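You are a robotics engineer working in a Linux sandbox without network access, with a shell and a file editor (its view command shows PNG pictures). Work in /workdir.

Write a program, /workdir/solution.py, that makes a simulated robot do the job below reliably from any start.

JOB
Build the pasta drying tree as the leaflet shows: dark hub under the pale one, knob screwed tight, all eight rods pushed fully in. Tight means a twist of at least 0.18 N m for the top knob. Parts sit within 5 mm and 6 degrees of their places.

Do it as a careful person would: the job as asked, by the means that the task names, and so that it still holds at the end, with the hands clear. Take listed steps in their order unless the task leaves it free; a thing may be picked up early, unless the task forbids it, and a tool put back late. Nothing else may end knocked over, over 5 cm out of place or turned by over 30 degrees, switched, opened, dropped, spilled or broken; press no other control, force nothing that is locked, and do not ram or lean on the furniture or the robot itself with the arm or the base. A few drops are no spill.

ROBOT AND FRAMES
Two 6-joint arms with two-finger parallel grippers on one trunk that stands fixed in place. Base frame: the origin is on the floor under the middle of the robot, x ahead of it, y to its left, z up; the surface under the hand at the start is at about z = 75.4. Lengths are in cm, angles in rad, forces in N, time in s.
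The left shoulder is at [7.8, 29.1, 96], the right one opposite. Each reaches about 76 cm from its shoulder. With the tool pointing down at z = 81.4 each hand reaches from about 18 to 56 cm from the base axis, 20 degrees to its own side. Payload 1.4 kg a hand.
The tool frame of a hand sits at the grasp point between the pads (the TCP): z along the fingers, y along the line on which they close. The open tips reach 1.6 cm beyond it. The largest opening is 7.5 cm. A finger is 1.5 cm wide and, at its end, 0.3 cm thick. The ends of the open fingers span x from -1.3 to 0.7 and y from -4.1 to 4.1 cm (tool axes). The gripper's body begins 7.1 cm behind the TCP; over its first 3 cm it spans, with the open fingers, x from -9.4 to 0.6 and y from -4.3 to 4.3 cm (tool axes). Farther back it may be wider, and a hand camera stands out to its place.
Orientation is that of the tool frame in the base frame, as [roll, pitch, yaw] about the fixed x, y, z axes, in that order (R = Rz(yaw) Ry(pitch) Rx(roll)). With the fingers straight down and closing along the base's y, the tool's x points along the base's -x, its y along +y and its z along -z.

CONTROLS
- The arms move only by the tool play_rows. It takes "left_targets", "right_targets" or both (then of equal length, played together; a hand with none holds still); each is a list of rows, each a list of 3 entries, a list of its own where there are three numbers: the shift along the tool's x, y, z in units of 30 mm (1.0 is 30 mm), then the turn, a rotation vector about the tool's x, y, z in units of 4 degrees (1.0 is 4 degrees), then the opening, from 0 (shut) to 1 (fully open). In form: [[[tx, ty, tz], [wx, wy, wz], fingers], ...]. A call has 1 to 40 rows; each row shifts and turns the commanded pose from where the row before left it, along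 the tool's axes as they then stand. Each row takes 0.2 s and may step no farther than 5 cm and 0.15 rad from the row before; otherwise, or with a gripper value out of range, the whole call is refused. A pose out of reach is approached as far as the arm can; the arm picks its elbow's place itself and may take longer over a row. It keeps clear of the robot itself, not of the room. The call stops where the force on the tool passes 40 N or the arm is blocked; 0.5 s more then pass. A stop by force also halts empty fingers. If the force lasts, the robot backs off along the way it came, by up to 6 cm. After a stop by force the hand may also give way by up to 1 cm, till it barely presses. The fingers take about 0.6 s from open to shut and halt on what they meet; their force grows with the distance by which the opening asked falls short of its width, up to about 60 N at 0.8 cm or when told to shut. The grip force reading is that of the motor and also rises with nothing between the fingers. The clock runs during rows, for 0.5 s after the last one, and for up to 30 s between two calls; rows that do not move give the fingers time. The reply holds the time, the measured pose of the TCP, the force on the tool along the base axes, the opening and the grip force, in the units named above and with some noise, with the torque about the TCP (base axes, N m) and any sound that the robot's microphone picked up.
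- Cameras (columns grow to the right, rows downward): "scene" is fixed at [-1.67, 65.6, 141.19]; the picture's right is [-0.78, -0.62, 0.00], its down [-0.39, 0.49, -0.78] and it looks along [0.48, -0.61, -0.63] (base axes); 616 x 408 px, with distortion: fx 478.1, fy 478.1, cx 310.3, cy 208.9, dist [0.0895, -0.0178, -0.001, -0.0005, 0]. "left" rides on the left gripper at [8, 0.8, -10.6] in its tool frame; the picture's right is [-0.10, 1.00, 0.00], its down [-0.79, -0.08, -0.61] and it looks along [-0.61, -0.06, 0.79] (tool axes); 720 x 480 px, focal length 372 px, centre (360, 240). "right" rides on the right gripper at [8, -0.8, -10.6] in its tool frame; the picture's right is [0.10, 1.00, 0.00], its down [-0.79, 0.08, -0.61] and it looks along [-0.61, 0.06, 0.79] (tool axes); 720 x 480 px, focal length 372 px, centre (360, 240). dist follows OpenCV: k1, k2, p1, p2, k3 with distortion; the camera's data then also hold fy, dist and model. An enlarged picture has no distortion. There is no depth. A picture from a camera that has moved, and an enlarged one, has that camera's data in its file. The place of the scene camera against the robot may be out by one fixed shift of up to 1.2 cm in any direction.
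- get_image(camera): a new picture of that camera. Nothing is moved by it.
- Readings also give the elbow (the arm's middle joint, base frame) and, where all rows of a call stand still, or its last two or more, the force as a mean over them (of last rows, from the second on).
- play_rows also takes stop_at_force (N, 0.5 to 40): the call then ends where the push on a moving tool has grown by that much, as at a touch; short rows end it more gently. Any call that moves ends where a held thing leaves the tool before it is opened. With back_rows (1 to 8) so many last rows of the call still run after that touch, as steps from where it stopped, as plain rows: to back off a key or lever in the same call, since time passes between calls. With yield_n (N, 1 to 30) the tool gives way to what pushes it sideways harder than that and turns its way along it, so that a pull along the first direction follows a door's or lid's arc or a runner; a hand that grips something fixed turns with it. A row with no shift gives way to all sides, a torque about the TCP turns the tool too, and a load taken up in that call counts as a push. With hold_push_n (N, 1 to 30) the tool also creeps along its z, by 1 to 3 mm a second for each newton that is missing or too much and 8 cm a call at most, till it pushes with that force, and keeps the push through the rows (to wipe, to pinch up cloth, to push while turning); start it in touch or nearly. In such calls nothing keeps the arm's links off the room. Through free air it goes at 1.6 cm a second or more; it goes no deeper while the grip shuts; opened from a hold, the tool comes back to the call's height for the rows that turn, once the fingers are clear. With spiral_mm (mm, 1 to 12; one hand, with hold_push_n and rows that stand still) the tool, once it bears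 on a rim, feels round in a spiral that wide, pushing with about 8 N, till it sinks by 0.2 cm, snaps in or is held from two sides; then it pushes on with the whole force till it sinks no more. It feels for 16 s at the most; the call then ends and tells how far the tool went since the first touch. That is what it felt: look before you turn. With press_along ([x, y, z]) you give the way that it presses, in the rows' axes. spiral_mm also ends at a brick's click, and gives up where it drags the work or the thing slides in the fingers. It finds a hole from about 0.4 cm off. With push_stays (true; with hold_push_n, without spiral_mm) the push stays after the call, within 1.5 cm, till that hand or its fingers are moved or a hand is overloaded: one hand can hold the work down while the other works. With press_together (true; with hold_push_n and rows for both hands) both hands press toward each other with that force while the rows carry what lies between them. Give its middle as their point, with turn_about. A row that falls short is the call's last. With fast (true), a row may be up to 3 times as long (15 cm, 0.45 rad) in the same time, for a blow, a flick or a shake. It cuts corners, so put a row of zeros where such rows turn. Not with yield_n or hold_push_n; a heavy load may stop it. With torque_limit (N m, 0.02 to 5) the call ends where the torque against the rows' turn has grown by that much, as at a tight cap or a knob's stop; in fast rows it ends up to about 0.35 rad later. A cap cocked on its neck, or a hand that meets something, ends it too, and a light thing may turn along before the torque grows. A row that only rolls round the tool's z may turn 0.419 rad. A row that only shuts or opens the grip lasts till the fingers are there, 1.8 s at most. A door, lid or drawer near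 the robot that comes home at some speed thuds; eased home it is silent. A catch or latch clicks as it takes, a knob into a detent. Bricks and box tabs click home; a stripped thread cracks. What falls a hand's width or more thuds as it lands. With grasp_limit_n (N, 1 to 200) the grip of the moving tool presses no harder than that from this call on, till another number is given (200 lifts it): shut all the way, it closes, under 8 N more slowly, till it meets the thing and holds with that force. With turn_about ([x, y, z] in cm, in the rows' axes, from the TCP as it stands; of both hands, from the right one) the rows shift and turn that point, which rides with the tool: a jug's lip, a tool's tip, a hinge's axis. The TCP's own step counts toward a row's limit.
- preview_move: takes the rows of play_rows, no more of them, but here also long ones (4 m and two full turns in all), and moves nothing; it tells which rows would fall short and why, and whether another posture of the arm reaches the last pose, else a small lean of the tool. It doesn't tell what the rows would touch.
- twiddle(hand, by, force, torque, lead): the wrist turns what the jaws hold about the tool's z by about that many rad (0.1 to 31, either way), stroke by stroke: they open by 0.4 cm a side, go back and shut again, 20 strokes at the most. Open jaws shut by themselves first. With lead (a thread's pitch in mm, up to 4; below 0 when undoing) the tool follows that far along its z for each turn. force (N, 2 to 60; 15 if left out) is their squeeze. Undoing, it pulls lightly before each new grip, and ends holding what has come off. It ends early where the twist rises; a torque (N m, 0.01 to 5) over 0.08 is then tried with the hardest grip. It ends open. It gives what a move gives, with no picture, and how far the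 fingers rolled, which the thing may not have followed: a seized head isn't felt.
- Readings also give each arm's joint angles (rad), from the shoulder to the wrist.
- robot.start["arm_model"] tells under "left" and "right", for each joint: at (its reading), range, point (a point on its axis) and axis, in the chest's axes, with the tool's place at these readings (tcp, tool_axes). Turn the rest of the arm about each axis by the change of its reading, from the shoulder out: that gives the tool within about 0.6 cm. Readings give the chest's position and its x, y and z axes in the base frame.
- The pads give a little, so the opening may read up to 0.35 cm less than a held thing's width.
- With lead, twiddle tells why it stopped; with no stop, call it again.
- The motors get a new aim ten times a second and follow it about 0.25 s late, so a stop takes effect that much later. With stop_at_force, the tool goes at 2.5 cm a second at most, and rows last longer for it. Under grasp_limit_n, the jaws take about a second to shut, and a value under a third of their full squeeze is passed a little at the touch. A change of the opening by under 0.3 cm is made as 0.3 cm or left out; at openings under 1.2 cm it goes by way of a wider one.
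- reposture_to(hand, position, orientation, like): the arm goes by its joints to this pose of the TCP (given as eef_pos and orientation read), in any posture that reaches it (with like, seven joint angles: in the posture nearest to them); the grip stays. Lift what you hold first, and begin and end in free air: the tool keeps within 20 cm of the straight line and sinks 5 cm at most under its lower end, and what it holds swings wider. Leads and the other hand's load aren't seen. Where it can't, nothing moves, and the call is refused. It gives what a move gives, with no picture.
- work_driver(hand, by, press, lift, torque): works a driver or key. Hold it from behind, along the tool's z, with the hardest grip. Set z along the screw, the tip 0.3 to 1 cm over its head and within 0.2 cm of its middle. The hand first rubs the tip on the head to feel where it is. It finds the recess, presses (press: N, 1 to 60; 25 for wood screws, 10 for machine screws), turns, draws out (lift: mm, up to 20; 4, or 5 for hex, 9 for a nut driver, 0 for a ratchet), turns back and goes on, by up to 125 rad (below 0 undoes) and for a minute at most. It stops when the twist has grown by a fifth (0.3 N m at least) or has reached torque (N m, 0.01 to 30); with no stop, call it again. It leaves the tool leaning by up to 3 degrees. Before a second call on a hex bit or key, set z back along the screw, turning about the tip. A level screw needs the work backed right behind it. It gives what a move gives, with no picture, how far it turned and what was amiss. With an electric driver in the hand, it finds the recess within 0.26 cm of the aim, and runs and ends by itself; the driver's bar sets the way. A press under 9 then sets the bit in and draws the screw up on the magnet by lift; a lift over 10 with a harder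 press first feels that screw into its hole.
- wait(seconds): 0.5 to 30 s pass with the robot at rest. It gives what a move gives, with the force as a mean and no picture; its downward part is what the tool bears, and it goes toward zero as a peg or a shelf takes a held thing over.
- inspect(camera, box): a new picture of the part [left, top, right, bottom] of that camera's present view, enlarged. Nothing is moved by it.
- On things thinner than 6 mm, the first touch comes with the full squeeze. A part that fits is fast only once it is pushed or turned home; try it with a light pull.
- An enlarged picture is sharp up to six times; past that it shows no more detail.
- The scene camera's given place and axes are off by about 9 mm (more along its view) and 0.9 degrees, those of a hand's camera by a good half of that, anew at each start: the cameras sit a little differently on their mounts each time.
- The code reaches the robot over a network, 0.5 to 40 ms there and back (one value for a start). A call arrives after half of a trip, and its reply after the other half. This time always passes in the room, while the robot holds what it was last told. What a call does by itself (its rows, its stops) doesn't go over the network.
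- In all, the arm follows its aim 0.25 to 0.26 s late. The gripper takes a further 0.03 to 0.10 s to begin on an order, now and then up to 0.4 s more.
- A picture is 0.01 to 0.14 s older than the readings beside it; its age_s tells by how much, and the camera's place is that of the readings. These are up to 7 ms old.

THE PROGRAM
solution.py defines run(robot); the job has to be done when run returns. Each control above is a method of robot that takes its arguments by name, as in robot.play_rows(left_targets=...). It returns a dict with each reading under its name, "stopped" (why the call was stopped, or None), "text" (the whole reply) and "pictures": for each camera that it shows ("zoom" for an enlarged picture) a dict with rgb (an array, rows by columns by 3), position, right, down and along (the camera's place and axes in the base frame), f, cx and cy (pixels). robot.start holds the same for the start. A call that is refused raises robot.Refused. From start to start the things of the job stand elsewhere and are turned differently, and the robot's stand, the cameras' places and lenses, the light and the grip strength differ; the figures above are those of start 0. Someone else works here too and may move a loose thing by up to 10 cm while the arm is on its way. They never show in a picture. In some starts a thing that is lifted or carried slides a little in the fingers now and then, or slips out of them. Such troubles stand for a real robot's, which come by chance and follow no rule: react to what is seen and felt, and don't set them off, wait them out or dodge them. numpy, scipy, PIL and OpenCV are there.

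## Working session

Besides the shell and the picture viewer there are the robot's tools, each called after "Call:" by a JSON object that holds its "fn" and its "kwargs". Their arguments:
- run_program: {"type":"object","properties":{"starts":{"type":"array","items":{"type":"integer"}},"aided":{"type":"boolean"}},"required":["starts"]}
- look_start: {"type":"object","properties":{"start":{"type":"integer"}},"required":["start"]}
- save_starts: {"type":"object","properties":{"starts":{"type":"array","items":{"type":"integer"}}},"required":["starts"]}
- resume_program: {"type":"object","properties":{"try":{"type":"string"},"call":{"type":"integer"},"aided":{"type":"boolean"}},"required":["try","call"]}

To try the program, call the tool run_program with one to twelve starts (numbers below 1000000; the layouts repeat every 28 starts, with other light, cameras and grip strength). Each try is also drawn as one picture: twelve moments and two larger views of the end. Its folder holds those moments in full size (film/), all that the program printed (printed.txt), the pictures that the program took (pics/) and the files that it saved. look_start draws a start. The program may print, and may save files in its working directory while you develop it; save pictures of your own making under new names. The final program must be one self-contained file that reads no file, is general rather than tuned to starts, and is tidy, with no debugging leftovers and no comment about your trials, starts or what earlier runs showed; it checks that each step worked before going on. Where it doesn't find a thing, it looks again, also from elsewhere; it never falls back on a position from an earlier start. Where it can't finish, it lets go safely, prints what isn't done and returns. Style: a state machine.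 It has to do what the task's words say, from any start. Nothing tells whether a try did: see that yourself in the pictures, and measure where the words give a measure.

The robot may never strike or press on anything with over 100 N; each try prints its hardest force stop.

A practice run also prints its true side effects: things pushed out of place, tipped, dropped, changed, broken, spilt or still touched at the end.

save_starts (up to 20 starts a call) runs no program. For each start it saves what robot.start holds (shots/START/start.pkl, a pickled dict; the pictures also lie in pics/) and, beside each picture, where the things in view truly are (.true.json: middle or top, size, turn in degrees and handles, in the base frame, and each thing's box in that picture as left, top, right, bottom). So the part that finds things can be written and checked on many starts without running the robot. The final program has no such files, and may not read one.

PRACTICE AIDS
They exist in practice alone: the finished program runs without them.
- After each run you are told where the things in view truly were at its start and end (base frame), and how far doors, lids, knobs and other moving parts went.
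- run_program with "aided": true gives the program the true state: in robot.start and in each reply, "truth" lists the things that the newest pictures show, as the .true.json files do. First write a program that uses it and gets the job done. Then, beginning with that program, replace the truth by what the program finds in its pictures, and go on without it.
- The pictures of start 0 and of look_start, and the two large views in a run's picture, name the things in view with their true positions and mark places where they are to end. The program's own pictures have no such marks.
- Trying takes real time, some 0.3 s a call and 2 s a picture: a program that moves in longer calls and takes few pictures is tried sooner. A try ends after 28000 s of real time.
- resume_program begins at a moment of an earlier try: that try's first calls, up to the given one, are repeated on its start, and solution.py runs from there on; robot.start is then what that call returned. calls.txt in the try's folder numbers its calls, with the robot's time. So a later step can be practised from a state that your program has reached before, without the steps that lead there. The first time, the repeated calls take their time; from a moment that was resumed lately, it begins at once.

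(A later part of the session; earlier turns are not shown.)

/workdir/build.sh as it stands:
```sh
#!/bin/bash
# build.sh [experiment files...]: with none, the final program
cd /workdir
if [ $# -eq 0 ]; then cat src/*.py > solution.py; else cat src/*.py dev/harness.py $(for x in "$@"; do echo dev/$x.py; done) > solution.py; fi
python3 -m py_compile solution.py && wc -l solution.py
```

```bash
cd /workdir; rm -f dev/resume.txt; cp -r src src_027; ./build.sh xj; cat dev/xj.py | head -60; ls runs | tail -3; df -h /workdir | tail -1
```

```text
2481 solution.py
def truth_line(g,part=None):
    T=g.robot.__dict__.get('all')
    if not T: return ''
    keep=[t for t in T if 'board' not in t['name'] and 'leaflet' not in t['name'] and ('rod' not in t['name'] and (part is None or any(p.name in t['name'] for p in (part,part.host or part,g.base))) or 'rod' in t['name'] and t['centre'][2]>80 and (part is None or part.known and norm(np.array(t['centre'])-part.T[:3,3])<6))]
    return ' T:'+' '.join(f"{t['name'].split()[-1 if 'hub' not in t['name'] else 0][:4]}{t['centre']}y{t['yaw']:.0f}t{t['tilt']}".replace(' ','') for t in keep)
def wrap(cls,name,after):
    f=getattr(cls,name)
    def g(self,*a,**k):
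        r=f(self,*a,**k);print('>',name,after(self,r,*a));return r
    setattr(cls,name,g)
wrap(Job,'approach',lambda g,r,arm,p,h:f"{r} doubt {norm(p.doubt()):.3f} err{dg(offset(p.home,p.T))}{truth_line(g,p)}")
wrap(Job,'feed',lambda g,r,arm,p,*a:f"err{dg(offset(p.home,p.T))}{truth_line(g,p)}")
wrap(Job,'squeeze',lambda g,r,arm,p,s:f"left {r:.2f}{truth_line(g,p)}")
wrap(Job,'seen_in_seat',lambda g,r,p:f"{p.name} {r} "+(f"h {p.height:.2f}+-{p.doubt_of_height():.2f}" if r else '')+truth_line(g,p))
wrap(Job,'stroke',lambda g,r,arm,grips:f"{r} n{len(grips)} turns {g.turns:.2f}{truth_line(g,g.knob)}")
wrap(Job,'take',lambda g,r,arm,p,grip:f"{p.name} {arm.side} z{arm.T[:3,2]}")
wrap(Job,'spot',lambda g,r,v,p,*a:f"{p.name} {r} "+(f"{apply(p.T,p.kind.middle)} z{p.T[:3,2]}" if r else ''))
def logged(state):
    f=getattr(Job,state.name.lower())
    def g(self):
        if state.name not in('CHOOSE','VERIFY'):
            if not os.path.exists('start.pkl'): pickle.dump(start_of(self),open('start.pkl','wb'))
            open(f'snap_{CALLS[0]}.pkl','wb').write(globals()['state'](self));open(f'snap_{CALLS[0]}.txt','w').write(state.name)
            print(f"== {state.name} {self.part and self.part.name} call {CALLS[0]} t{self.reply['clock']:.0f} wall {time.time()-T0:.0f}"+(truth_line(self) if state.name in('RECOVER','FINISH','SURVEY') else ''))
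        try: return f(self)
        except Trouble as e: print('!! TROUBLE',state.name,e);raise
        except Exception: print('!! ERROR');traceback.print_exc(file=sys.stdout);raise
    setattr(Job,state.name.lower(),g)
for s_ in State:
    if s_ is not State.DONE: logged(s_)
def experiment(robot):
    if robot.start['clock']<1: return Job(robot).run()
    run,call,*stop=open('/workdir/dev/resume.txt').read().split();g=restore(Job,robot,run,call)
    if stop:
        c=Job.choose
        Job.choose=lambda s:State.DONE if sum(p.fitted for p in s.parts)>=int(stop[0]) else c(s)
    g.steps=0;g.run(State[open(f'/workdir/runs/{run}/snap_{call}.txt').read()])
026_start77
026_start78
026_start95
/dev/vda        252G  6.8G   75G   9% /
```

Call:
{"fn": "run_program", "kwargs": {"starts": [112,114,116,117,118,119,120,121,122,124,126,129], "aided": true}}

```text
start 112: the program ran to its end; ended at 1519 s after 784 calls; force stops 0; side effects: none; picture: runs/027_start112/film.png
truly, at the start (base frame, cm): square post middle [57.0, -24.0, 90.8], turned -90.0 degrees; dark hub middle [57.0, 31.0, 78.0], turned -90.0 degrees; drying rod middle [41.0, 29.5, 78.1], turned 0.0 degrees; drying rod middle [41.0, 33.7, 78.1], turned 0.0 degrees; drying rod middle [41.0, 37.9, 78.1], turned 0.0 degrees; drying rod middle [41.0, 42.1, 78.1], turned 0.0 degrees; pale hub middle [57.0, 40.5, 78.0], turned -90.0 degrees; drying rod middle [41.0, -13.5, 78.1], turned 0.0 degrees; drying rod middle [41.0, -17.7, 78.1], turned 0.0 degrees; drying rod middle [41.0, -21.9, 78.1], turned 0.0 degrees; drying rod middle [41.0, -26.1, 78.1], turned 0.0 degrees; top knob middle [49.5, -9.5, 78.2], turned -70.0 degrees; marble base middle [48.0, 8.0, 78.9], turned -90.0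 degrees; blue work board middle [47.0, 8.0, 77.5], turned -90.0 degrees
truly, at the end (base frame, cm): square post middle [48.0, 8.0, 92.0], turned -90.0 degrees; dark hub middle [48.0, 8.0, 100.7], turned -90.0 degrees; drying rod middle [47.8, 17.1, 100.4], turned -89.0 degrees; drying rod middle [38.9, 8.1, 100.7], turned -1.0 degrees; drying rod middle [54.4, 14.4, 103.5], turned 45.0 degrees; drying rod middle [41.6, 14.4, 103.6], turned -45.0 degrees; pale hub middle [48.0, 8.0, 103.5], turned -135.0 degrees; drying rod middle [57.0, 7.7, 100.6], turned -2.0 degrees; drying rod middle [48.2, -1.1, 100.4], turned 92.0 degrees; drying rod middle [54.5, 1.7, 103.2], turned -43.0 degrees; drying rod middle [41.5, 1.6, 103.5], turned 45.0 degrees; top knob middle [48.0, 8.0, 106.5], turned -98.0 degrees; marble base middle [48.0, 8.0, 78.9], turned -90.0 degrees; blue work board middle [47.0, 8.0, 77.5], turned -90.0 degrees
p[ 27.17 -30.67 101.42] F[1.6 0.4 2.8] M[-0.04  0.03 -0.05] g5.07 0   
.......................................................................................................................................................................................................................................................................................................................................................................................................................................................................................................................................................................................................................................................................................................................................................................................................................................................................................................................................................................................................................................................................................................................................................................................................................................................................................................................................................................................................................................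.........................................................................................................................................................................................................................................................................................................................................................................................................................................................................................................................................................................................................................................................................................................................................................................................................................................................................................................................................................................................................................................................
wall 3535 cpu 275 calls 784

start 114: the program ran to its end; ended at 1562 s after 797 calls; force stops 0; side effects: none; picture: runs/027_start114/film.png
truly, at the start (base frame, cm): square post middle [52.0, -39.0, 90.8], turned -90.0 degrees; dark hub middle [52.0, 16.0, 78.0], turned -90.0 degrees; drying rod middle [36.0, 14.5, 78.1], turned 0.0 degrees; drying rod middle [36.0, 18.7, 78.1], turned 0.0 degrees; drying rod middle [36.0, 22.9, 78.1], turned 0.0 degrees; drying rod middle [36.0, 27.1, 78.1], turned 0.0 degrees; pale hub middle [52.0, 25.5, 78.0], turned -90.0 degrees; drying rod middle [36.0, -28.5, 78.1], turned 0.0 degrees; drying rod middle [36.0, -32.7, 78.1], turned 0.0 degrees; drying rod middle [36.0, -36.9, 78.1], turned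 0.0 degrees; drying rod middle [36.0, -41.1, 78.1], turned 0.0 degrees; top knob middle [60.3, -26.6, 77.0], turned -88.0 degrees; marble base middle [43.0, -7.0, 78.9], turned -90.0 degrees; blue work board middle [42.0, -7.0, 77.5], turned -90.0 degrees
truly, at the end (base frame, cm): square post middle [43.0, -7.0, 92.0], turned -90.0 degrees; dark hub middle [43.0, -7.0, 100.7], turned 90.0 degrees; drying rod middle [43.0, 2.0, 100.6], turned -90.0 degrees; drying rod middle [34.0, -7.2, 100.4], turned 2.0 degrees; drying rod middle [49.4, -0.6, 103.5], turned 45.0 degrees; drying rod middle [36.7, -0.6, 103.5], turned -46.0 degrees; pale hub middle [43.0, -7.1, 103.5], turned -45.0 degrees; drying rod middle [52.1, -7.1, 100.7], turned 0.0 degrees; drying rod middle [43.0, -16.1, 100.7], turned -91.0 degrees; drying rod middle [49.3, -13.5, 103.5], turned -46.0 degrees; drying rod middle [36.6, -13.4, 103.5], turned 44.0 degrees; top knob middle [43.0, -7.0, 106.5], turned -90.0 degrees; marble base middle [43.0, -7.0, 78.9], turned -90.0 degrees; blue work board middle [42.0, -7.0, 77.5], turned -90.0 degrees
p[ 26.14 -31.7  100.76] F[1.2 0.2 1.8] M[ 0.04  0.04 -0.03] g2.87 0   
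................................................................................................................................................................................................................................................................................................................................................................................................................................................................................................................................................................................................................................................................................................................................................................................................................................................................................................................................................................................................................................................................................................................................................................................................................................................................................................................................................................................................................................................................................................................................................................................................................................................................................................................................................................................................................................................................................................................................................................................................................................................................................................................................................................................................................................................................................................................................................................................................................................................................................................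
wall 3665 cpu 300 calls 797

start 116: the program ran to its end; ended at 1464 s after 802 calls; force stops 0; side effects: none; picture: runs/027_start116/film.png
truly, at the start (base frame, cm): square post middle [47.0, -34.0, 90.8], turned -90.0 degrees; dark hub middle [47.0, 21.0, 78.0], turned -90.0 degrees; drying rod middle [31.0, 19.5, 78.1], turned 0.0 degrees; drying rod middle [31.0, 23.7, 78.1], turned 0.0 degrees; drying rod middle [31.0, 27.9, 78.1], turned 0.0 degrees; drying rod middle [31.0, 32.1, 78.1], turned 0.0 degrees; pale hub middle [47.0, 30.5, 78.0], turned -90.0 degrees; drying rod middle [31.0, -23.5, 78.1], turned 0.0 degrees; drying rod middle [31.0, -27.7, 78.1], turned 0.0 degrees; drying rod middle [31.0, -31.9, 78.1], turned 0.0 degrees; drying rod middle [31.0, -36.1, 78.1], turned 0.0 degrees; top knob middle [56.0, -25.3, 77.0], turned -91.0 degrees; marble base middle [38.0, -2.0, 78.9], turned -90.0 degrees; blue work board middle [37.0, -2.0, 77.5], turned -90.0 degrees; pasta tree leaflet middle [67.5, -2.0, 88.7], turned -90.0 degrees
truly, at the end (base frame, cm): square post middle [38.0, -2.0, 92.0], turned -90.0 degrees; dark hub middle [38.0, -2.1, 100.7], turned 0.0 degrees; drying rod middle [37.9, 7.0, 100.7], turned -90.0 degrees; drying rod middle [28.9, -1.9, 100.6], turned -1.0 degrees; drying rod middle [44.4, 4.3, 103.4], turned 45.0 degrees; drying rod middle [31.6, 4.4, 103.5], turned -45.0 degrees; pale hub middle [38.0, -2.1, 103.5], turned -135.0 degrees; drying rod middle [47.0, -2.2, 100.7], turned -1.0 degrees; drying rod middle [37.9, -11.1, 100.6], turned 89.0 degrees; drying rod middle [44.3, -8.6, 103.5], turned -46.0 degrees; drying rod middle [31.5, -8.4, 103.5], turned 45.0 degrees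; top knob middle [38.0, -2.1, 106.5], turned -77.0 degrees; marble base middle [38.0, -2.0, 78.9], turned -90.0 degrees; blue work board middle [37.0, -2.0, 77.5], turned -90.0 degrees
p[ 25.84 -30.97 100.87] F[3.2 1.7 3.9] M[-0.03  0.04 -0.08] g2.84 0   
...............................................................................................................................................................................................................................................................................................................................................................................................................................................................................................................................................................................................................................................................................................................................................................................................................................................................................................................................................................................................................................................................................................................................................................................................................................................................................................................................................................................................................................................................................................................................................................................................................................................................................................................................................................................................................................................................................................................................................................................................................................................................................................................................................................................................................................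.................................................................................................................................................................................................................................................................
wall 3388 cpu 197 calls 802

start 117: the program ran to its end; ended at 1474 s after 799 calls; force stops 0; side effects: none; picture: runs/027_start117/film.png
truly, at the start (base frame, cm): square post middle [52.0, -39.0, 90.8], turned -90.0 degrees; dark hub middle [52.0, 16.0, 78.0], turned -90.0 degrees; drying rod middle [36.0, 14.5, 78.1], turned 0.0 degrees; drying rod middle [36.0, 18.7, 78.1], turned 0.0 degrees; drying rod middle [36.0, 22.9, 78.1], turned 0.0 degrees; drying rod middle [36.0, 27.1, 78.1], turned 0.0 degrees; pale hub middle [52.0, 25.5, 78.0], turned -90.0 degrees; drying rod middle [36.0, -28.5, 78.1], turned 0.0 degrees; drying rod middle [36.0, -32.7, 78.1], turned 0.0 degrees; drying rod middle [36.0, -36.9, 78.1], turned 0.0 degrees; drying rod middle [36.0, -41.1, 78.1], turned 0.0 degrees; top knob middle [55.1, -31.4, 78.2], turned 15.0 degrees; marble base middle [43.0, -7.0, 78.9], turned -90.0 degrees; blue work board middle [42.0, -7.0, 77.5], turned -90.0 degrees
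truly, at the end (base frame, cm): square post middle [43.0, -7.0, 92.0], turned -90.0 degrees; dark hub middle [43.0, -7.0, 100.7], turned 90.0 degrees; drying rod middle [43.0, 2.1, 100.6], turned 90.0 degrees; drying rod middle [33.9, -6.9, 100.6], turned 0.0 degrees; drying rod middle [49.3, -0.5, 103.5], turned 45.0 degrees; drying rod middle [36.6, -0.6, 103.6], turned -45.0 degrees; pale hub middle [43.0, -7.0, 103.5], turned -45.0 degrees; drying rod middle [52.0, -7.1, 100.7], turned -1.0 degrees; drying rod middle [43.0, -16.0, 100.6], turned -90.0 degrees; drying rod middle [49.3, -13.4, 103.5], turned -46.0 degrees; drying rod middle [36.5, -13.3, 103.2], turned 45.0 degrees; top knob middle [43.0, -7.0, 106.5], turned 83.0 degrees; marble base middle [43.0, -7.0, 78.9], turned -90.0 degrees; blue work board middle [42.0, -7.0, 77.5], turned -90.0 degrees
27.8  -31.2  101.86] F[ 2.3 -0.4  1.4] M[-0.02 -0.03  0.  ] g5.09 0   
........................................................................................................................................................................................................................................................................................................................................................................................................................................................................................................................................................................................................................................................................................................................................................................................................................................................................................................................................................................................................................................................................................................................................................................................................................................................................................................................................................................................................................................................................................................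........................................................................................................................................................................................................................................................................................................................................................................................................................................................................................................................................................................................................................................................................................................................................................................................................................................................................................................................................................................................
wall 3364 cpu 225 calls 799

start 118: the program ran to its end; ended at 1443 s after 797 calls; force stops 0; side effects: none; picture: runs/027_start118/film.png
truly, at the start (base frame, cm): square post middle [57.0, -29.0, 90.8], turned -90.0 degrees; dark hub middle [57.0, 26.0, 78.0], turned -90.0 degrees; drying rod middle [41.0, 24.5, 78.1], turned 0.0 degrees; drying rod middle [41.0, 28.7, 78.1], turned 0.0 degrees; drying rod middle [41.0, 32.9, 78.1], turned 0.0 degrees; drying rod middle [41.0, 37.1, 78.1], turned 0.0 degrees; pale hub middle [57.0, 35.5, 78.0], turned -90.0 degrees; drying rod middle [41.0, -18.5, 78.1], turned 0.0 degrees; drying rod middle [41.0, -22.7, 78.1], turned 0.0 degrees; drying rod middle [41.0, -26.9, 78.1], turned 0.0 degrees; drying rod middle [41.0, -31.1, 78.1], turned 0.0 degrees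; top knob middle [58.8, -23.1, 78.2], turned 61.0 degrees; marble base middle [48.0, 3.0, 78.9], turned -90.0 degrees; blue work board middle [47.0, 3.0, 77.5], turned -90.0 degrees
truly, at the end (base frame, cm): square post middle [48.0, 3.0, 92.0], turned -90.0 degrees; dark hub middle [48.0, 2.9, 100.7], turned -90.0 degrees; drying rod middle [48.1, 12.0, 100.6], turned 89.0 degrees; drying rod middle [38.9, 3.1, 100.7], turned -2.0 degrees; drying rod middle [54.3, 9.4, 103.5], turned 46.0 degrees; drying rod middle [41.6, 9.4, 103.5], turned -45.0 degrees; pale hub middle [48.0, 3.0, 103.5], turned -135.0 degrees; drying rod middle [57.1, 2.8, 100.6], turned -1.0 degrees; drying rod middle [47.9, -6.1, 100.6], turned 89.0 degrees; drying rod middle [54.6, -3.3, 103.2], turned -43.0 degrees; drying rod middle [41.6, -3.5, 103.6], turned 45.0 degrees; top knob middle [48.0, 3.0, 106.5], turned 10.0 degrees; marble base middle [48.0, 3.0, 78.9], turned -90.0 degrees; blue work board middle [47.0, 3.0, 77.5], turned -90.0 degrees
p[ 26.95 -31.13 101.26] F[1.9 1.  0.8] M[ 0.04  0.02 -0.05] g2.86 0   
...........................................................................................................................................................................................................................................................................................................................................................................................................................................................................................................................................................................................................................................................................................................................................................................................................................................................................................................................................................................................................................................................................................................................................................................................................................................................................................................................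.....................................................................................................................................................................................................................................................................................................................................................................................................................................................................................................................................................................................................................................................................................................................................................................................................................................................................................................................................................................................................................................................................................................................................................................
wall 3341 cpu 225 calls 797

start 119: the program ran to its end; ended at 1587 s after 850 calls; force stops 0; side effects: none; picture: runs/027_start119/film.png
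truly, at the start (base frame, cm): square post middle [57.0, -24.0, 90.8], turned -90.0 degrees; dark hub middle [57.0, 31.0, 78.0], turned -90.0 degrees; drying rod middle [41.0, 29.5, 78.1], turned 0.0 degrees; drying rod middle [41.0, 33.7, 78.1], turned 0.0 degrees; drying rod middle [41.0, 37.9, 78.1], turned 0.0 degrees; drying rod middle [41.0, 42.1, 78.1], turned 0.0 degrees; pale hub middle [57.0, 40.5, 78.0], turned -90.0 degrees; drying rod middle [41.0, -13.5, 78.1], turned 0.0 degrees; drying rod middle [41.0, -17.7, 78.1], turned 0.0 degrees; drying rod middle [41.0, -21.9, 78.1], turned 0.0 degrees; drying rod middle [41.0, -26.1, 78.1], turned 0.0 degrees; top knob middle [60.7, -19.2, 78.2], turned 10.0 degrees; marble base middle [48.0, 8.0, 78.9], turned -90.0 degrees; blue work board middle [47.0, 8.0, 77.5], turned -90.0 degrees
truly, at the end (base frame, cm): square post middle [48.0, 8.0, 92.0], turned -90.0 degrees; dark hub middle [48.0, 7.9, 100.7], turned -90.0 degrees; drying rod middle [47.9, 17.0, 100.6], turned -90.0 degrees; drying rod middle [38.9, 8.0, 100.4], turned -1.0 degrees; drying rod middle [54.4, 14.4, 103.5], turned 45.0 degrees; drying rod middle [41.7, 14.4, 103.6], turned -46.0 degrees; pale hub middle [48.0, 7.9, 103.5], turned -135.0 degrees; drying rod middle [57.1, 7.7, 100.7], turned -2.0 degrees; drying rod middle [47.8, -1.1, 100.4], turned 89.0 degrees; drying rod middle [54.4, 1.6, 103.4], turned -45.0 degrees; drying rod middle [41.6, 1.6, 103.6], turned 45.0 degrees; top knob middle [48.0, 8.0, 106.5], turned -70.0 degrees; marble base middle [48.0, 8.0, 78.9], turned -90.0 degrees; blue work board middle [47.0, 8.0, 77.5], turned -90.0 degrees
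p[ 26.84 -30.69 101.4 ] F[0.4 1.2 0.2] M[ 0.02  0.01 -0.01] g2.86 0   
.........................................................................................................................................................................................................................................................................................................................................................................................................................................................................................................................................................................................................................................................................................................................................................................................................................................................................................................................................................................................................................................................................................................................................................................................................................................................................................................................................................................................................................................................................................................................................................................................................................................................................................................................................................................................................................................................................................................................................................................................................................................................................................................................................................................................................................................................................................................................................................................................................................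.......................................................................
wall 3635 cpu 315 calls 850

start 120: the program ran to its end; ended at 1490 s after 799 calls; force stops 0; side effects: none; picture: runs/027_start120/film.png
truly, at the start (base frame, cm): square post middle [47.0, -34.0, 90.8], turned -90.0 degrees; dark hub middle [47.0, 21.0, 78.0], turned -90.0 degrees; drying rod middle [31.0, 19.5, 78.1], turned 0.0 degrees; drying rod middle [31.0, 23.7, 78.1], turned 0.0 degrees; drying rod middle [31.0, 27.9, 78.1], turned 0.0 degrees; drying rod middle [31.0, 32.1, 78.1], turned 0.0 degrees; pale hub middle [47.0, 30.5, 78.0], turned -90.0 degrees; drying rod middle [31.0, -23.5, 78.1], turned 0.0 degrees; drying rod middle [31.0, -27.7, 78.1], turned 0.0 degrees; drying rod middle [31.0, -31.9, 78.1], turned 0.0 degrees; drying rod middle [31.0, -36.1, 78.1], turned 0.0 degrees; top knob middle [56.4, -28.6, 77.0], turned -89.0 degrees; marble base middle [38.0, -2.0, 78.9], turned -90.0 degrees; blue work board middle [37.0, -2.0, 77.5], turned -90.0 degrees
truly, at the end (base frame, cm): square post middle [38.0, -2.1, 92.0], turned -90.0 degrees; dark hub middle [38.0, -2.1, 100.7], turned 0.0 degrees; drying rod middle [37.9, 7.0, 100.7], turned -89.0 degrees; drying rod middle [28.9, -2.0, 100.6], turned -1.0 degrees; drying rod middle [44.4, 4.3, 103.4], turned 45.0 degrees; drying rod middle [31.6, 4.4, 103.5], turned -45.0 degrees; pale hub middle [38.0, -2.1, 103.5], turned -135.0 degrees; drying rod middle [47.1, -2.3, 100.7], turned -1.0 degrees; drying rod middle [37.9, -11.1, 100.6], turned 89.0 degrees; drying rod middle [44.3, -8.6, 103.5], turned -46.0 degrees; drying rod middle [31.6, -8.5, 103.6], turned 45.0 degrees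; top knob middle [38.0, -2.1, 106.5], turned -48.0 degrees; marble base middle [38.0, -2.0, 78.9], turned -90.0 degrees; blue work board middle [37.0, -2.0, 77.5], turned -90.0 degrees
p[ 27.3  -31.38 101.51] F[2.  1.2 2. ] M[-0.02  0.03 -0.04] g2.87 0   
...............................................................................................................................................................................................................................................................................................................................................................................................................................................................................................................................................................................................................................................................................................................................................................................................................................................................................................................................................................................................................................................................................................................................................................................................................................................................................................................................................................................................................................................................................................................................................................................................................................................................................................................................................................................................................................................................................................................................................................................................................................................................................................................................................................................................................................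.................................................................................................................................................................................................................................................................
wall 3542 cpu 279 calls 799

start 121: the program ran to its end; ended at 1432 s after 771 calls; force stops 0; side effects: none; picture: runs/027_start121/film.png
truly, at the start (base frame, cm): square post middle [57.0, -29.0, 90.8], turned -90.0 degrees; dark hub middle [57.0, 26.0, 78.0], turned -90.0 degrees; drying rod middle [41.0, 24.5, 78.1], turned 0.0 degrees; drying rod middle [41.0, 28.7, 78.1], turned 0.0 degrees; drying rod middle [41.0, 32.9, 78.1], turned 0.0 degrees; drying rod middle [41.0, 37.1, 78.1], turned 0.0 degrees; pale hub middle [57.0, 35.5, 78.0], turned -90.0 degrees; drying rod middle [41.0, -18.5, 78.1], turned 0.0 degrees; drying rod middle [41.0, -22.7, 78.1], turned 0.0 degrees; drying rod middle [41.0, -26.9, 78.1], turned 0.0 degrees; drying rod middle [41.0, -31.1, 78.1], turned 0.0 degrees; top knob middle [61.3, -19.8, 78.2], turned -112.0 degrees; marble base middle [48.0, 3.0, 78.9], turned -90.0 degrees; blue work board middle [47.0, 3.0, 77.5], turned -90.0 degrees
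truly, at the end (base frame, cm): square post middle [48.0, 3.0, 92.0], turned -90.0 degrees; dark hub middle [48.0, 3.0, 100.7], turned 0.0 degrees; drying rod middle [47.8, 12.1, 100.4], turned -88.0 degrees; drying rod middle [38.9, 3.0, 100.4], turned 0.0 degrees; drying rod middle [54.4, 9.4, 103.5], turned 45.0 degrees; drying rod middle [41.6, 9.5, 103.6], turned -46.0 degrees; pale hub middle [48.0, 3.0, 103.5], turned -135.0 degrees; drying rod middle [57.1, 2.9, 100.7], turned -1.0 degrees; drying rod middle [47.9, -6.0, 100.6], turned 90.0 degrees; drying rod middle [54.4, -3.4, 103.2], turned -45.0 degrees; drying rod middle [41.6, -3.4, 103.5], turned 45.0 degrees; top knob middle [48.0, 3.0, 106.5], turned -43.0 degrees; marble base middle [48.0, 3.0, 78.9], turned -90.0 degrees; blue work board middle [47.0, 3.0, 77.5], turned -90.0 degrees
27.12 -30.67 101.23] F[-0.7 -1.1 -2.2] M[-0.05 -0.02  0.01] g5.08 0   
...................................................................................................................................................................................................................................................................................................................................................................................................................................................................................................................................................................................................................................................................................................................................................................................................................................................................................................................................................................................................................................................................................................................................................................................................................................................................................................................................................................................................................................................................................................................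.............................................................................................................................................................................................................................................................................................................................................................................................................................................................................................................................................................................................................................................................................................................................................................................................................................................................................................................................................................................
wall 3361 cpu 248 calls 771

start 122: the program ran to its end; ended at 1463 s after 819 calls; force stops 0; side effects: none; picture: runs/027_start122/film.png
truly, at the start (base frame, cm): square post middle [57.0, -29.0, 90.8], turned -90.0 degrees; dark hub middle [57.0, 26.0, 78.0], turned -90.0 degrees; drying rod middle [41.0, 24.5, 78.1], turned 0.0 degrees; drying rod middle [41.0, 28.7, 78.1], turned 0.0 degrees; drying rod middle [41.0, 32.9, 78.1], turned 0.0 degrees; drying rod middle [41.0, 37.1, 78.1], turned 0.0 degrees; pale hub middle [57.0, 35.5, 78.0], turned -90.0 degrees; drying rod middle [41.0, -18.5, 78.1], turned 0.0 degrees; drying rod middle [41.0, -22.7, 78.1], turned 0.0 degrees; drying rod middle [41.0, -26.9, 78.1], turned 0.0 degrees; drying rod middle [41.0, -31.1, 78.1], turned 0.0 degrees; top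 knob middle [58.3, -14.6, 78.2], turned -107.0 degrees; marble base middle [48.0, 3.0, 78.9], turned -90.0 degrees; blue work board middle [47.0, 3.0, 77.5], turned -90.0 degrees
truly, at the end (base frame, cm): square post middle [48.0, 3.0, 92.0], turned -90.0 degrees; dark hub middle [48.0, 3.0, 100.7], turned -90.0 degrees; drying rod middle [48.0, 12.1, 100.7], turned -90.0 degrees; drying rod middle [38.9, 3.2, 100.4], turned -2.0 degrees; drying rod middle [54.3, 9.4, 103.4], turned 45.0 degrees; drying rod middle [41.6, 9.5, 103.5], turned -46.0 degrees; pale hub middle [47.9, 3.0, 103.5], turned -135.0 degrees; drying rod middle [57.0, 2.9, 100.6], turned -1.0 degrees; drying rod middle [47.8, -6.1, 100.7], turned 89.0 degrees; drying rod middle [54.2, -3.5, 103.4], turned -46.0 degrees; drying rod middle [41.5, -3.4, 103.5], turned 45.0 degrees; top knob middle [48.0, 3.0, 106.5], turned -72.0 degrees; marble base middle [48.0, 3.0, 78.9], turned -90.0 degrees; blue work board middle [47.0, 3.0, 77.5], turned -90.0 degrees
p[ 26.59 -30.52 101.26] F[2.3 1.  2.2] M[ 0.02 -0.04 -0.01] g2.87 0   
............................................................................................................................................................................................................................................................................................................................................................................................................................................................................................................................................................................................................................................................................................................................................................................................................................................................................................................................................................................................................................................................................................................................................................................................................................................................................................................................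....................................................................................................................................................................................................................................................................................................................................................................................................................................................................................................................................................................................................................................................................................................................................................................................................................................................................................................................................................................................................................................................................................................................................................................
wall 3466 cpu 204 calls 819

start 124: the program ran to its end; ended at 1538 s after 876 calls; force stops 0; side effects: none; picture: runs/027_start124/film.png
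truly, at the start (base frame, cm): square post middle [57.0, -24.0, 90.8], turned -90.0 degrees; dark hub middle [57.0, 31.0, 78.0], turned -90.0 degrees; drying rod middle [41.0, 29.5, 78.1], turned 0.0 degrees; drying rod middle [41.0, 33.7, 78.1], turned 0.0 degrees; drying rod middle [41.0, 37.9, 78.1], turned 0.0 degrees; drying rod middle [41.0, 42.1, 78.1], turned 0.0 degrees; pale hub middle [57.0, 40.5, 78.0], turned -90.0 degrees; drying rod middle [41.0, -13.5, 78.1], turned 0.0 degrees; drying rod middle [41.0, -17.7, 78.1], turned 0.0 degrees; drying rod middle [41.0, -21.9, 78.1], turned 0.0 degrees; drying rod middle [41.0, -26.1, 78.1], turned 0.0 degrees; top knob middle [49.6, -9.8, 78.2], turned 163.0 degrees; marble base middle [48.0, 8.0, 78.9], turned -90.0 degrees; blue work board middle [47.0, 8.0, 77.5], turned -90.0 degrees
truly, at the end (base frame, cm): square post middle [48.0, 8.0, 92.0], turned -90.0 degrees; dark hub middle [48.0, 8.0, 100.7], turned -90.0 degrees; drying rod middle [57.0, 8.0, 100.7], turned 0.0 degrees; drying rod middle [47.9, 17.1, 100.7], turned -90.0 degrees; drying rod middle [54.4, 14.5, 103.5], turned 46.0 degrees; drying rod middle [41.6, 14.4, 103.5], turned -45.0 degrees; pale hub middle [48.0, 8.0, 103.5], turned -135.0 degrees; drying rod middle [47.9, -1.0, 100.6], turned 89.0 degrees; drying rod middle [38.9, 8.0, 100.7], turned 0.0 degrees; drying rod middle [54.4, 1.5, 103.4], turned -46.0 degrees; drying rod middle [41.6, 1.6, 103.5], turned 45.0 degrees; top knob middle [48.0, 8.0, 106.5], turned 132.0 degrees; marble base middle [48.0, 8.0, 78.9], turned -90.0 degrees; blue work board middle [47.0, 8.0, 77.5], turned -90.0 degrees
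27.05 -30.55 101.35] F[-0.9  0.2 -1.7] M[-0.01 -0.04 -0.06] g5.08 0   
.........................................................................................................................................................................................................................................................................................................................................................................................................................................................................................................................................................................................................................................................................................................................................................................................................................................................................................................................................................................................................................................................................................................................................................................................................................................................................................................................................................................................................................................................................................................................................................................................................................................................................................................................................................................................................................................................................................................................................................................................................................................................................................................................................................................................................................................................................................................................................................................................................................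.......................................................................
wall 3632 cpu 251 calls 876

start 126: the program ran to its end; ended at 1435 s after 769 calls; force stops 0; side effects: none; picture: runs/027_start126/film.png
truly, at the start (base frame, cm): square post middle [47.0, -34.0, 90.8], turned -90.0 degrees; dark hub middle [47.0, 21.0, 78.0], turned -90.0 degrees; drying rod middle [31.0, 19.5, 78.1], turned 0.0 degrees; drying rod middle [31.0, 23.7, 78.1], turned 0.0 degrees; drying rod middle [31.0, 27.9, 78.1], turned 0.0 degrees; drying rod middle [31.0, 32.1, 78.1], turned 0.0 degrees; pale hub middle [47.0, 30.5, 78.0], turned -90.0 degrees; drying rod middle [31.0, -23.5, 78.1], turned 0.0 degrees; drying rod middle [31.0, -27.7, 78.1], turned 0.0 degrees; drying rod middle [31.0, -31.9, 78.1], turned 0.0 degrees; drying rod middle [31.0, -36.1, 78.1], turned 0.0 degrees; top knob middle [39.7, -19.3, 78.2], turned 95.0 degrees; marble base middle [38.0, -2.0, 78.9], turned -90.0 degrees; blue work board middle [37.0, -2.0, 77.5], turned -90.0 degrees; pasta tree leaflet middle [67.5, -2.0, 88.7], turned -90.0 degrees
truly, at the end (base frame, cm): square post middle [38.0, -2.0, 92.0], turned -90.0 degrees; dark hub middle [38.0, -2.1, 100.7], turned 0.0 degrees; drying rod middle [37.9, 7.0, 100.7], turned -89.0 degrees; drying rod middle [28.9, -2.0, 100.6], turned -1.0 degrees; drying rod middle [44.4, 4.3, 103.4], turned 45.0 degrees; drying rod middle [31.6, 4.3, 103.5], turned -45.0 degrees; pale hub middle [38.0, -2.1, 103.5], turned -135.0 degrees; drying rod middle [47.0, -2.2, 100.7], turned -1.0 degrees; drying rod middle [37.9, -11.1, 100.7], turned 89.0 degrees; drying rod middle [44.3, -8.5, 103.5], turned -45.0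 degrees; drying rod middle [31.5, -8.5, 103.5], turned 45.0 degrees; top knob middle [38.0, -2.1, 106.5], turned 65.0 degrees; marble base middle [38.0, -2.0, 78.9], turned -90.0 degrees; blue work board middle [37.0, -2.0, 77.5], turned -90.0 degrees
p[ 26.6  -31.52 101.11] F[1.  0.6 1.3] M[ 0.    0.   -0.08] g2.86 0   
............................................................................................................................................................................................................................................................................................................................................................................................................................................................................................................................................................................................................................................................................................................................................................................................................................................................................................................................................................................................................................................................................................................................................................................................................................................................................................................................................................................................................................................................................................................................................................................................................................................................................................................................................................................................................................................................................................................................................................................................................................................................................................................................................................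....................................................................................................................................................................................................................................................................................................................................
wall 3450 cpu 230 calls 769

start 129: the program ran to its end; ended at 1460 s after 798 calls; force stops 0; side effects: none; picture: runs/027_start129/film.png
truly, at the start (base frame, cm): square post middle [52.0, -29.0, 90.8], turned -90.0 degrees; dark hub middle [52.0, 26.0, 78.0], turned -90.0 degrees; drying rod middle [36.0, 24.5, 78.1], turned 0.0 degrees; drying rod middle [36.0, 28.7, 78.1], turned 0.0 degrees; drying rod middle [36.0, 32.9, 78.1], turned 0.0 degrees; drying rod middle [36.0, 37.1, 78.1], turned 0.0 degrees; pale hub middle [52.0, 35.5, 78.0], turned -90.0 degrees; drying rod middle [36.0, -18.5, 78.1], turned 0.0 degrees; drying rod middle [36.0, -22.7, 78.1], turned 0.0 degrees; drying rod middle [36.0, -26.9, 78.1], turned 0.0 degrees; drying rod middle [36.0, -31.1, 78.1], turned 0.0 degrees; top knob middle [32.9, -36.8, 77.5], turned -19.0 degrees; marble base middle [43.0, 3.0, 78.9], turned -90.0 degrees; blue work board middle [42.0, 3.0, 77.5], turned -90.0 degrees
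truly, at the end (base frame, cm): square post middle [43.0, 3.0, 92.0], turned -90.0 degrees; dark hub middle [43.0, 2.9, 100.7], turned -90.0 degrees; drying rod middle [43.0, 12.1, 100.4], turned 90.0 degrees; drying rod middle [33.9, 3.0, 100.7], turned -1.0 degrees; drying rod middle [49.3, 9.3, 103.5], turned 45.0 degrees; drying rod middle [36.6, 9.3, 103.5], turned -45.0 degrees; pale hub middle [43.0, 2.9, 103.5], turned -135.0 degrees; drying rod middle [52.0, 2.8, 100.7], turned -1.0 degrees; drying rod middle [43.2, -6.1, 100.4], turned 92.0 degrees; drying rod middle [49.3, -3.5, 103.5], turned -46.0 degrees; drying rod middle [36.6, -3.5, 103.5], turned 45.0 degrees; top knob middle [43.0, 3.0, 106.5], turned 105.0 degrees; marble base middle [43.0, 3.0, 78.9], turned -90.0 degrees; blue work board middle [42.0, 3.0, 77.5], turned -90.0 degrees
p[ 25.61 -31.32 100.56] F[1.7 0.7 1.4] M[ 0.01  0.04 -0.02] g2.86 0   
.................................................................................................................................................................................................................................................................................................................................................................................................................................................................................................................................................................................................................................................................................................................................................................................................................................................................................................................................................................................................................................................................................................................................................................................................................................................................................................................................................................................................................................................................................................................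...............................................................................................................................................................................................................................................................................................................................................................................................................................................................................................................................................................................................................................................................................................................................................................................................................................................................................................................................................................................
wall 3479 cpu 244 calls 798
```

```bash
cd /workdir; cat dev/q.sh; dev/q.sh 027 | cut -c1-200; python3 dev/rods.py 027 | cut -c1-220 | tail -40
```

```text
#!/bin/bash
# q.sh RUN [pattern] [width]
for d in /workdir/runs/$1*; do echo "### $(basename $d)"; awk '/^  #[0-9]+/{n=substr($1,2)+0} /^(==|!!|>|not in|the tree)/{print n": "$0}' $d/printed.txt | grep -E "${2:-!!}" | sed 's/\[ */[/g; s/ *\]/]/g; s/  */ /g' | cut -c1-${3:-150}; done
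### 027_start112
### 027_start114
### 027_start116
### 027_start117
113: !! TROUBLE GRASP the pale hub is not where it was
### 027_start118
### 027_start119
143: !! TROUBLE PRESENT the knob has slid in the fingers
536: !! TROUBLE VERIFY the rod 1 stands 0.34 cm out of its seat
### 027_start120
393: !! TROUBLE PRESENT the rod 1 has slid in the fingers
520: !! TROUBLE PRESENT the rod 2 has slid in the fingers
### 027_start121
### 027_start122
384: !! TROUBLE INSERT the rod 5 does not go into its hole
### 027_start124
354: !! TROUBLE PRESENT the rod 1 has slid in the fingers
563: !! TROUBLE VERIFY the rod 2 stands 0.34 cm out of its seat
### 027_start126
94: !! TROUBLE GRASP the pale hub is not where it was
### 027_start129
664 rod 3  a.04<2.31 0.1 -0.2> f0.79<1.54> sq-0.08<0.05> seen 0.09+-0.16 <0.05>
714 rod 8  a.05<2.31 0.0 -0.1> f0.69<1.61> sq-0.17<0.05> seen 0.08+-0.08 <-0.02>
766 rod 4  a.05<2.31 -0.0 -0.1> f0.77<1.54> sq0.05<-0.02> seen 0.12+-0.07 <0.12>
### 027_start122
445 rod 5  a.06<2.20 0.0 -0.2> f1.23<1.81> sq1.74<1.81> a.06<2.40 0.0 0.3> f0.96<1.50> sq0.09<0.00> seen -0.09+-0.18 <0.10>
504 rod 1  a!.22<2.30 -0.1 0.1> a.11<2.40 -0.1 0.0> f0.94<1.50> sq-0.20<0.00> seen 0.29+-0.07 <0.10>
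555 rod 6  a.08<2.20 0.1 -0.2> f0.88<1.50> sq-0.25<0.00> seen 0.00+-0.08 <0.10>
605 rod 2  a.04<2.20 -0.2 0.1> f0.54<0.90> sq-0.11<0.00> seen 0.09+-0.08 <0.10>
658 rod 3  a.04<2.31 0.1 -0.1> f0.9<1.47> sq0.09<0.05> seen 0.08+-0.16 <0.05>
713 rod 7  a.08<2.31 0.2 -0.1> f0.64<1.61> sq-0.13<0.05> seen 0.09+-0.19 <0.05>
764 rod 4  a.05<2.31 0.2 0.1> f0.81<1.61> sq-0.07<0.05> seen 0.13+-0.07 <0.12>
814 rod 8  a.06<2.38 -0.1 -0.1> f0.74<1.54> sq-0.08<0.12> seen 0.19+-0.09 <0.05>
### 027_start124
427 rod 1  a.04<2.10 0.1 0.1> f1.28<1.50> sq0.15<0.00> seen 0.13+-0.18 <0.00>
500 rod 5  a!.23<2.50 0.2 -0.1> a!.16<2.10 -0.1 0.0> a.14<2.60 0.2 0.1> f0.82<1.50> sq-0.31<0.10> seen 0.14+-0.16 <0.00>
563 rod 2  a!.17<2.20 -0.1 0.0> a!.14<2.30 -0.0 -0.1> a.13<2.20 -0.1 -0.1> f0.89<1.50> sq-0.34<-0.00> seen 0.34+-0.08 <0.00>
610 rod 2  f0.07<0.00> sq0.13<0.10> seen 0.15+-0.07 <0.00>
662 rod 6  a.05<2.50 0.0 0.0> f0.7<1.20> sq-0.02<0.10> seen 0.10+-0.09 <0.10>
713 rod 7  a.09<2.24 0.2 -0.2> f0.75<1.61> sq-0.15<0.05> seen 0.04+-0.17 <0.12>
764 rod 3  a.04<2.53 -0.0 -0.1> f0.65<1.61> sq-0.28<-0.02> seen 0.18+-0.17 <0.05>
822 rod 8  a!.11<2.31 0.0 -0.1> a.05<2.31 -0.1 0.1> f0.72<1.54> sq-0.24<0.05> seen 0.08+-0.08 <0.12>
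871 rod 4  a.05<2.24 -0.2 -0.1> f0.75<1.54> sq-0.15<0.05> seen 0.12+-0.08 <0.05>
### 027_start126
398 rod 5  a.08<2.30 0.1 -0.1> f0.91<1.51> sq0.00<0.00> seen 0.18+-0.18 <0.10>
450 rod 1  a.05<2.30 0.1 0.0> f0.98<1.40> sq-0.06<0.00> seen 0.05+-0.08 <0.00>
500 rod 6  a.08<2.30 0.0 0.0> f0.95<1.50> sq-0.05<0.00> seen 0.05+-0.09 <0.00>
554 rod 2  a.05<2.30 -0.2 0.0> f0.89<1.50> sq-0.15<0.10> seen 0.05+-0.10 <0.00>
607 rod 3  a.05<2.31 -0.1 -0.2> f0.71<1.46> sq0.08<-0.02> seen 0.05+-0.12 <0.05>
659 rod 7  a.10<2.31 -0.0 0.1> f0.78<1.47> sq0.17<0.05> seen -0.01+-0.13 <0.05>
712 rod 4  a.04<2.38 -0.1 -0.2> f0.85<1.61> sq0.07<0.05> seen 0.16+-0.07 <0.05>
764 rod 8  a.04<2.46 -0.1 -0.1> f0.78<1.54> sq0.00<0.05> seen 0.07+-0.09 <0.12>
### 027_start129
414 rod 5  a.03<1.90 -0.0 0.2> f1.37<1.50> sq0.51<0.00> seen -0.07+-0.15 <0.10>
476 rod 1  a!.10<2.50 0.0 -0.2> a.07<2.40 -0.1 -0.1> f0.67<0.60> sq-0.02<0.10> seen 0.15+-0.07 <0.10>
528 rod 6  a.08<2.40 0.3 0.0> f0.53<0.90> sq-0.26<0.00> seen 0.00+-0.08 <0.10>
580 rod 2  a.05<2.40 -0.1 0.1> f0.96<1.50> sq-0.20<0.10> seen 0.15+-0.08 <0.10>
639 rod 3  a!.13<2.31 0.0 0.0> a.04<2.38 0.1 -0.2> f0.68<1.47> sq0.10<0.05> seen 0.09+-0.15 <0.05>
692 rod 7  a.08<2.31 0.1 -0.2> f0.66<1.47> sq-0.15<0.05> seen 0.09+-0.13 <0.05>
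744 rod 4  a.05<2.46 0.0 -0.1> f0.62<1.61> sq-0.10<0.05> seen 0.13+-0.07 <0.05>
793 rod 8  a.05<2.52 -0.4 0.2> f0.69<1.54> sq-0.03<-0.02> seen 0.15+-0.08 <0.05>
```

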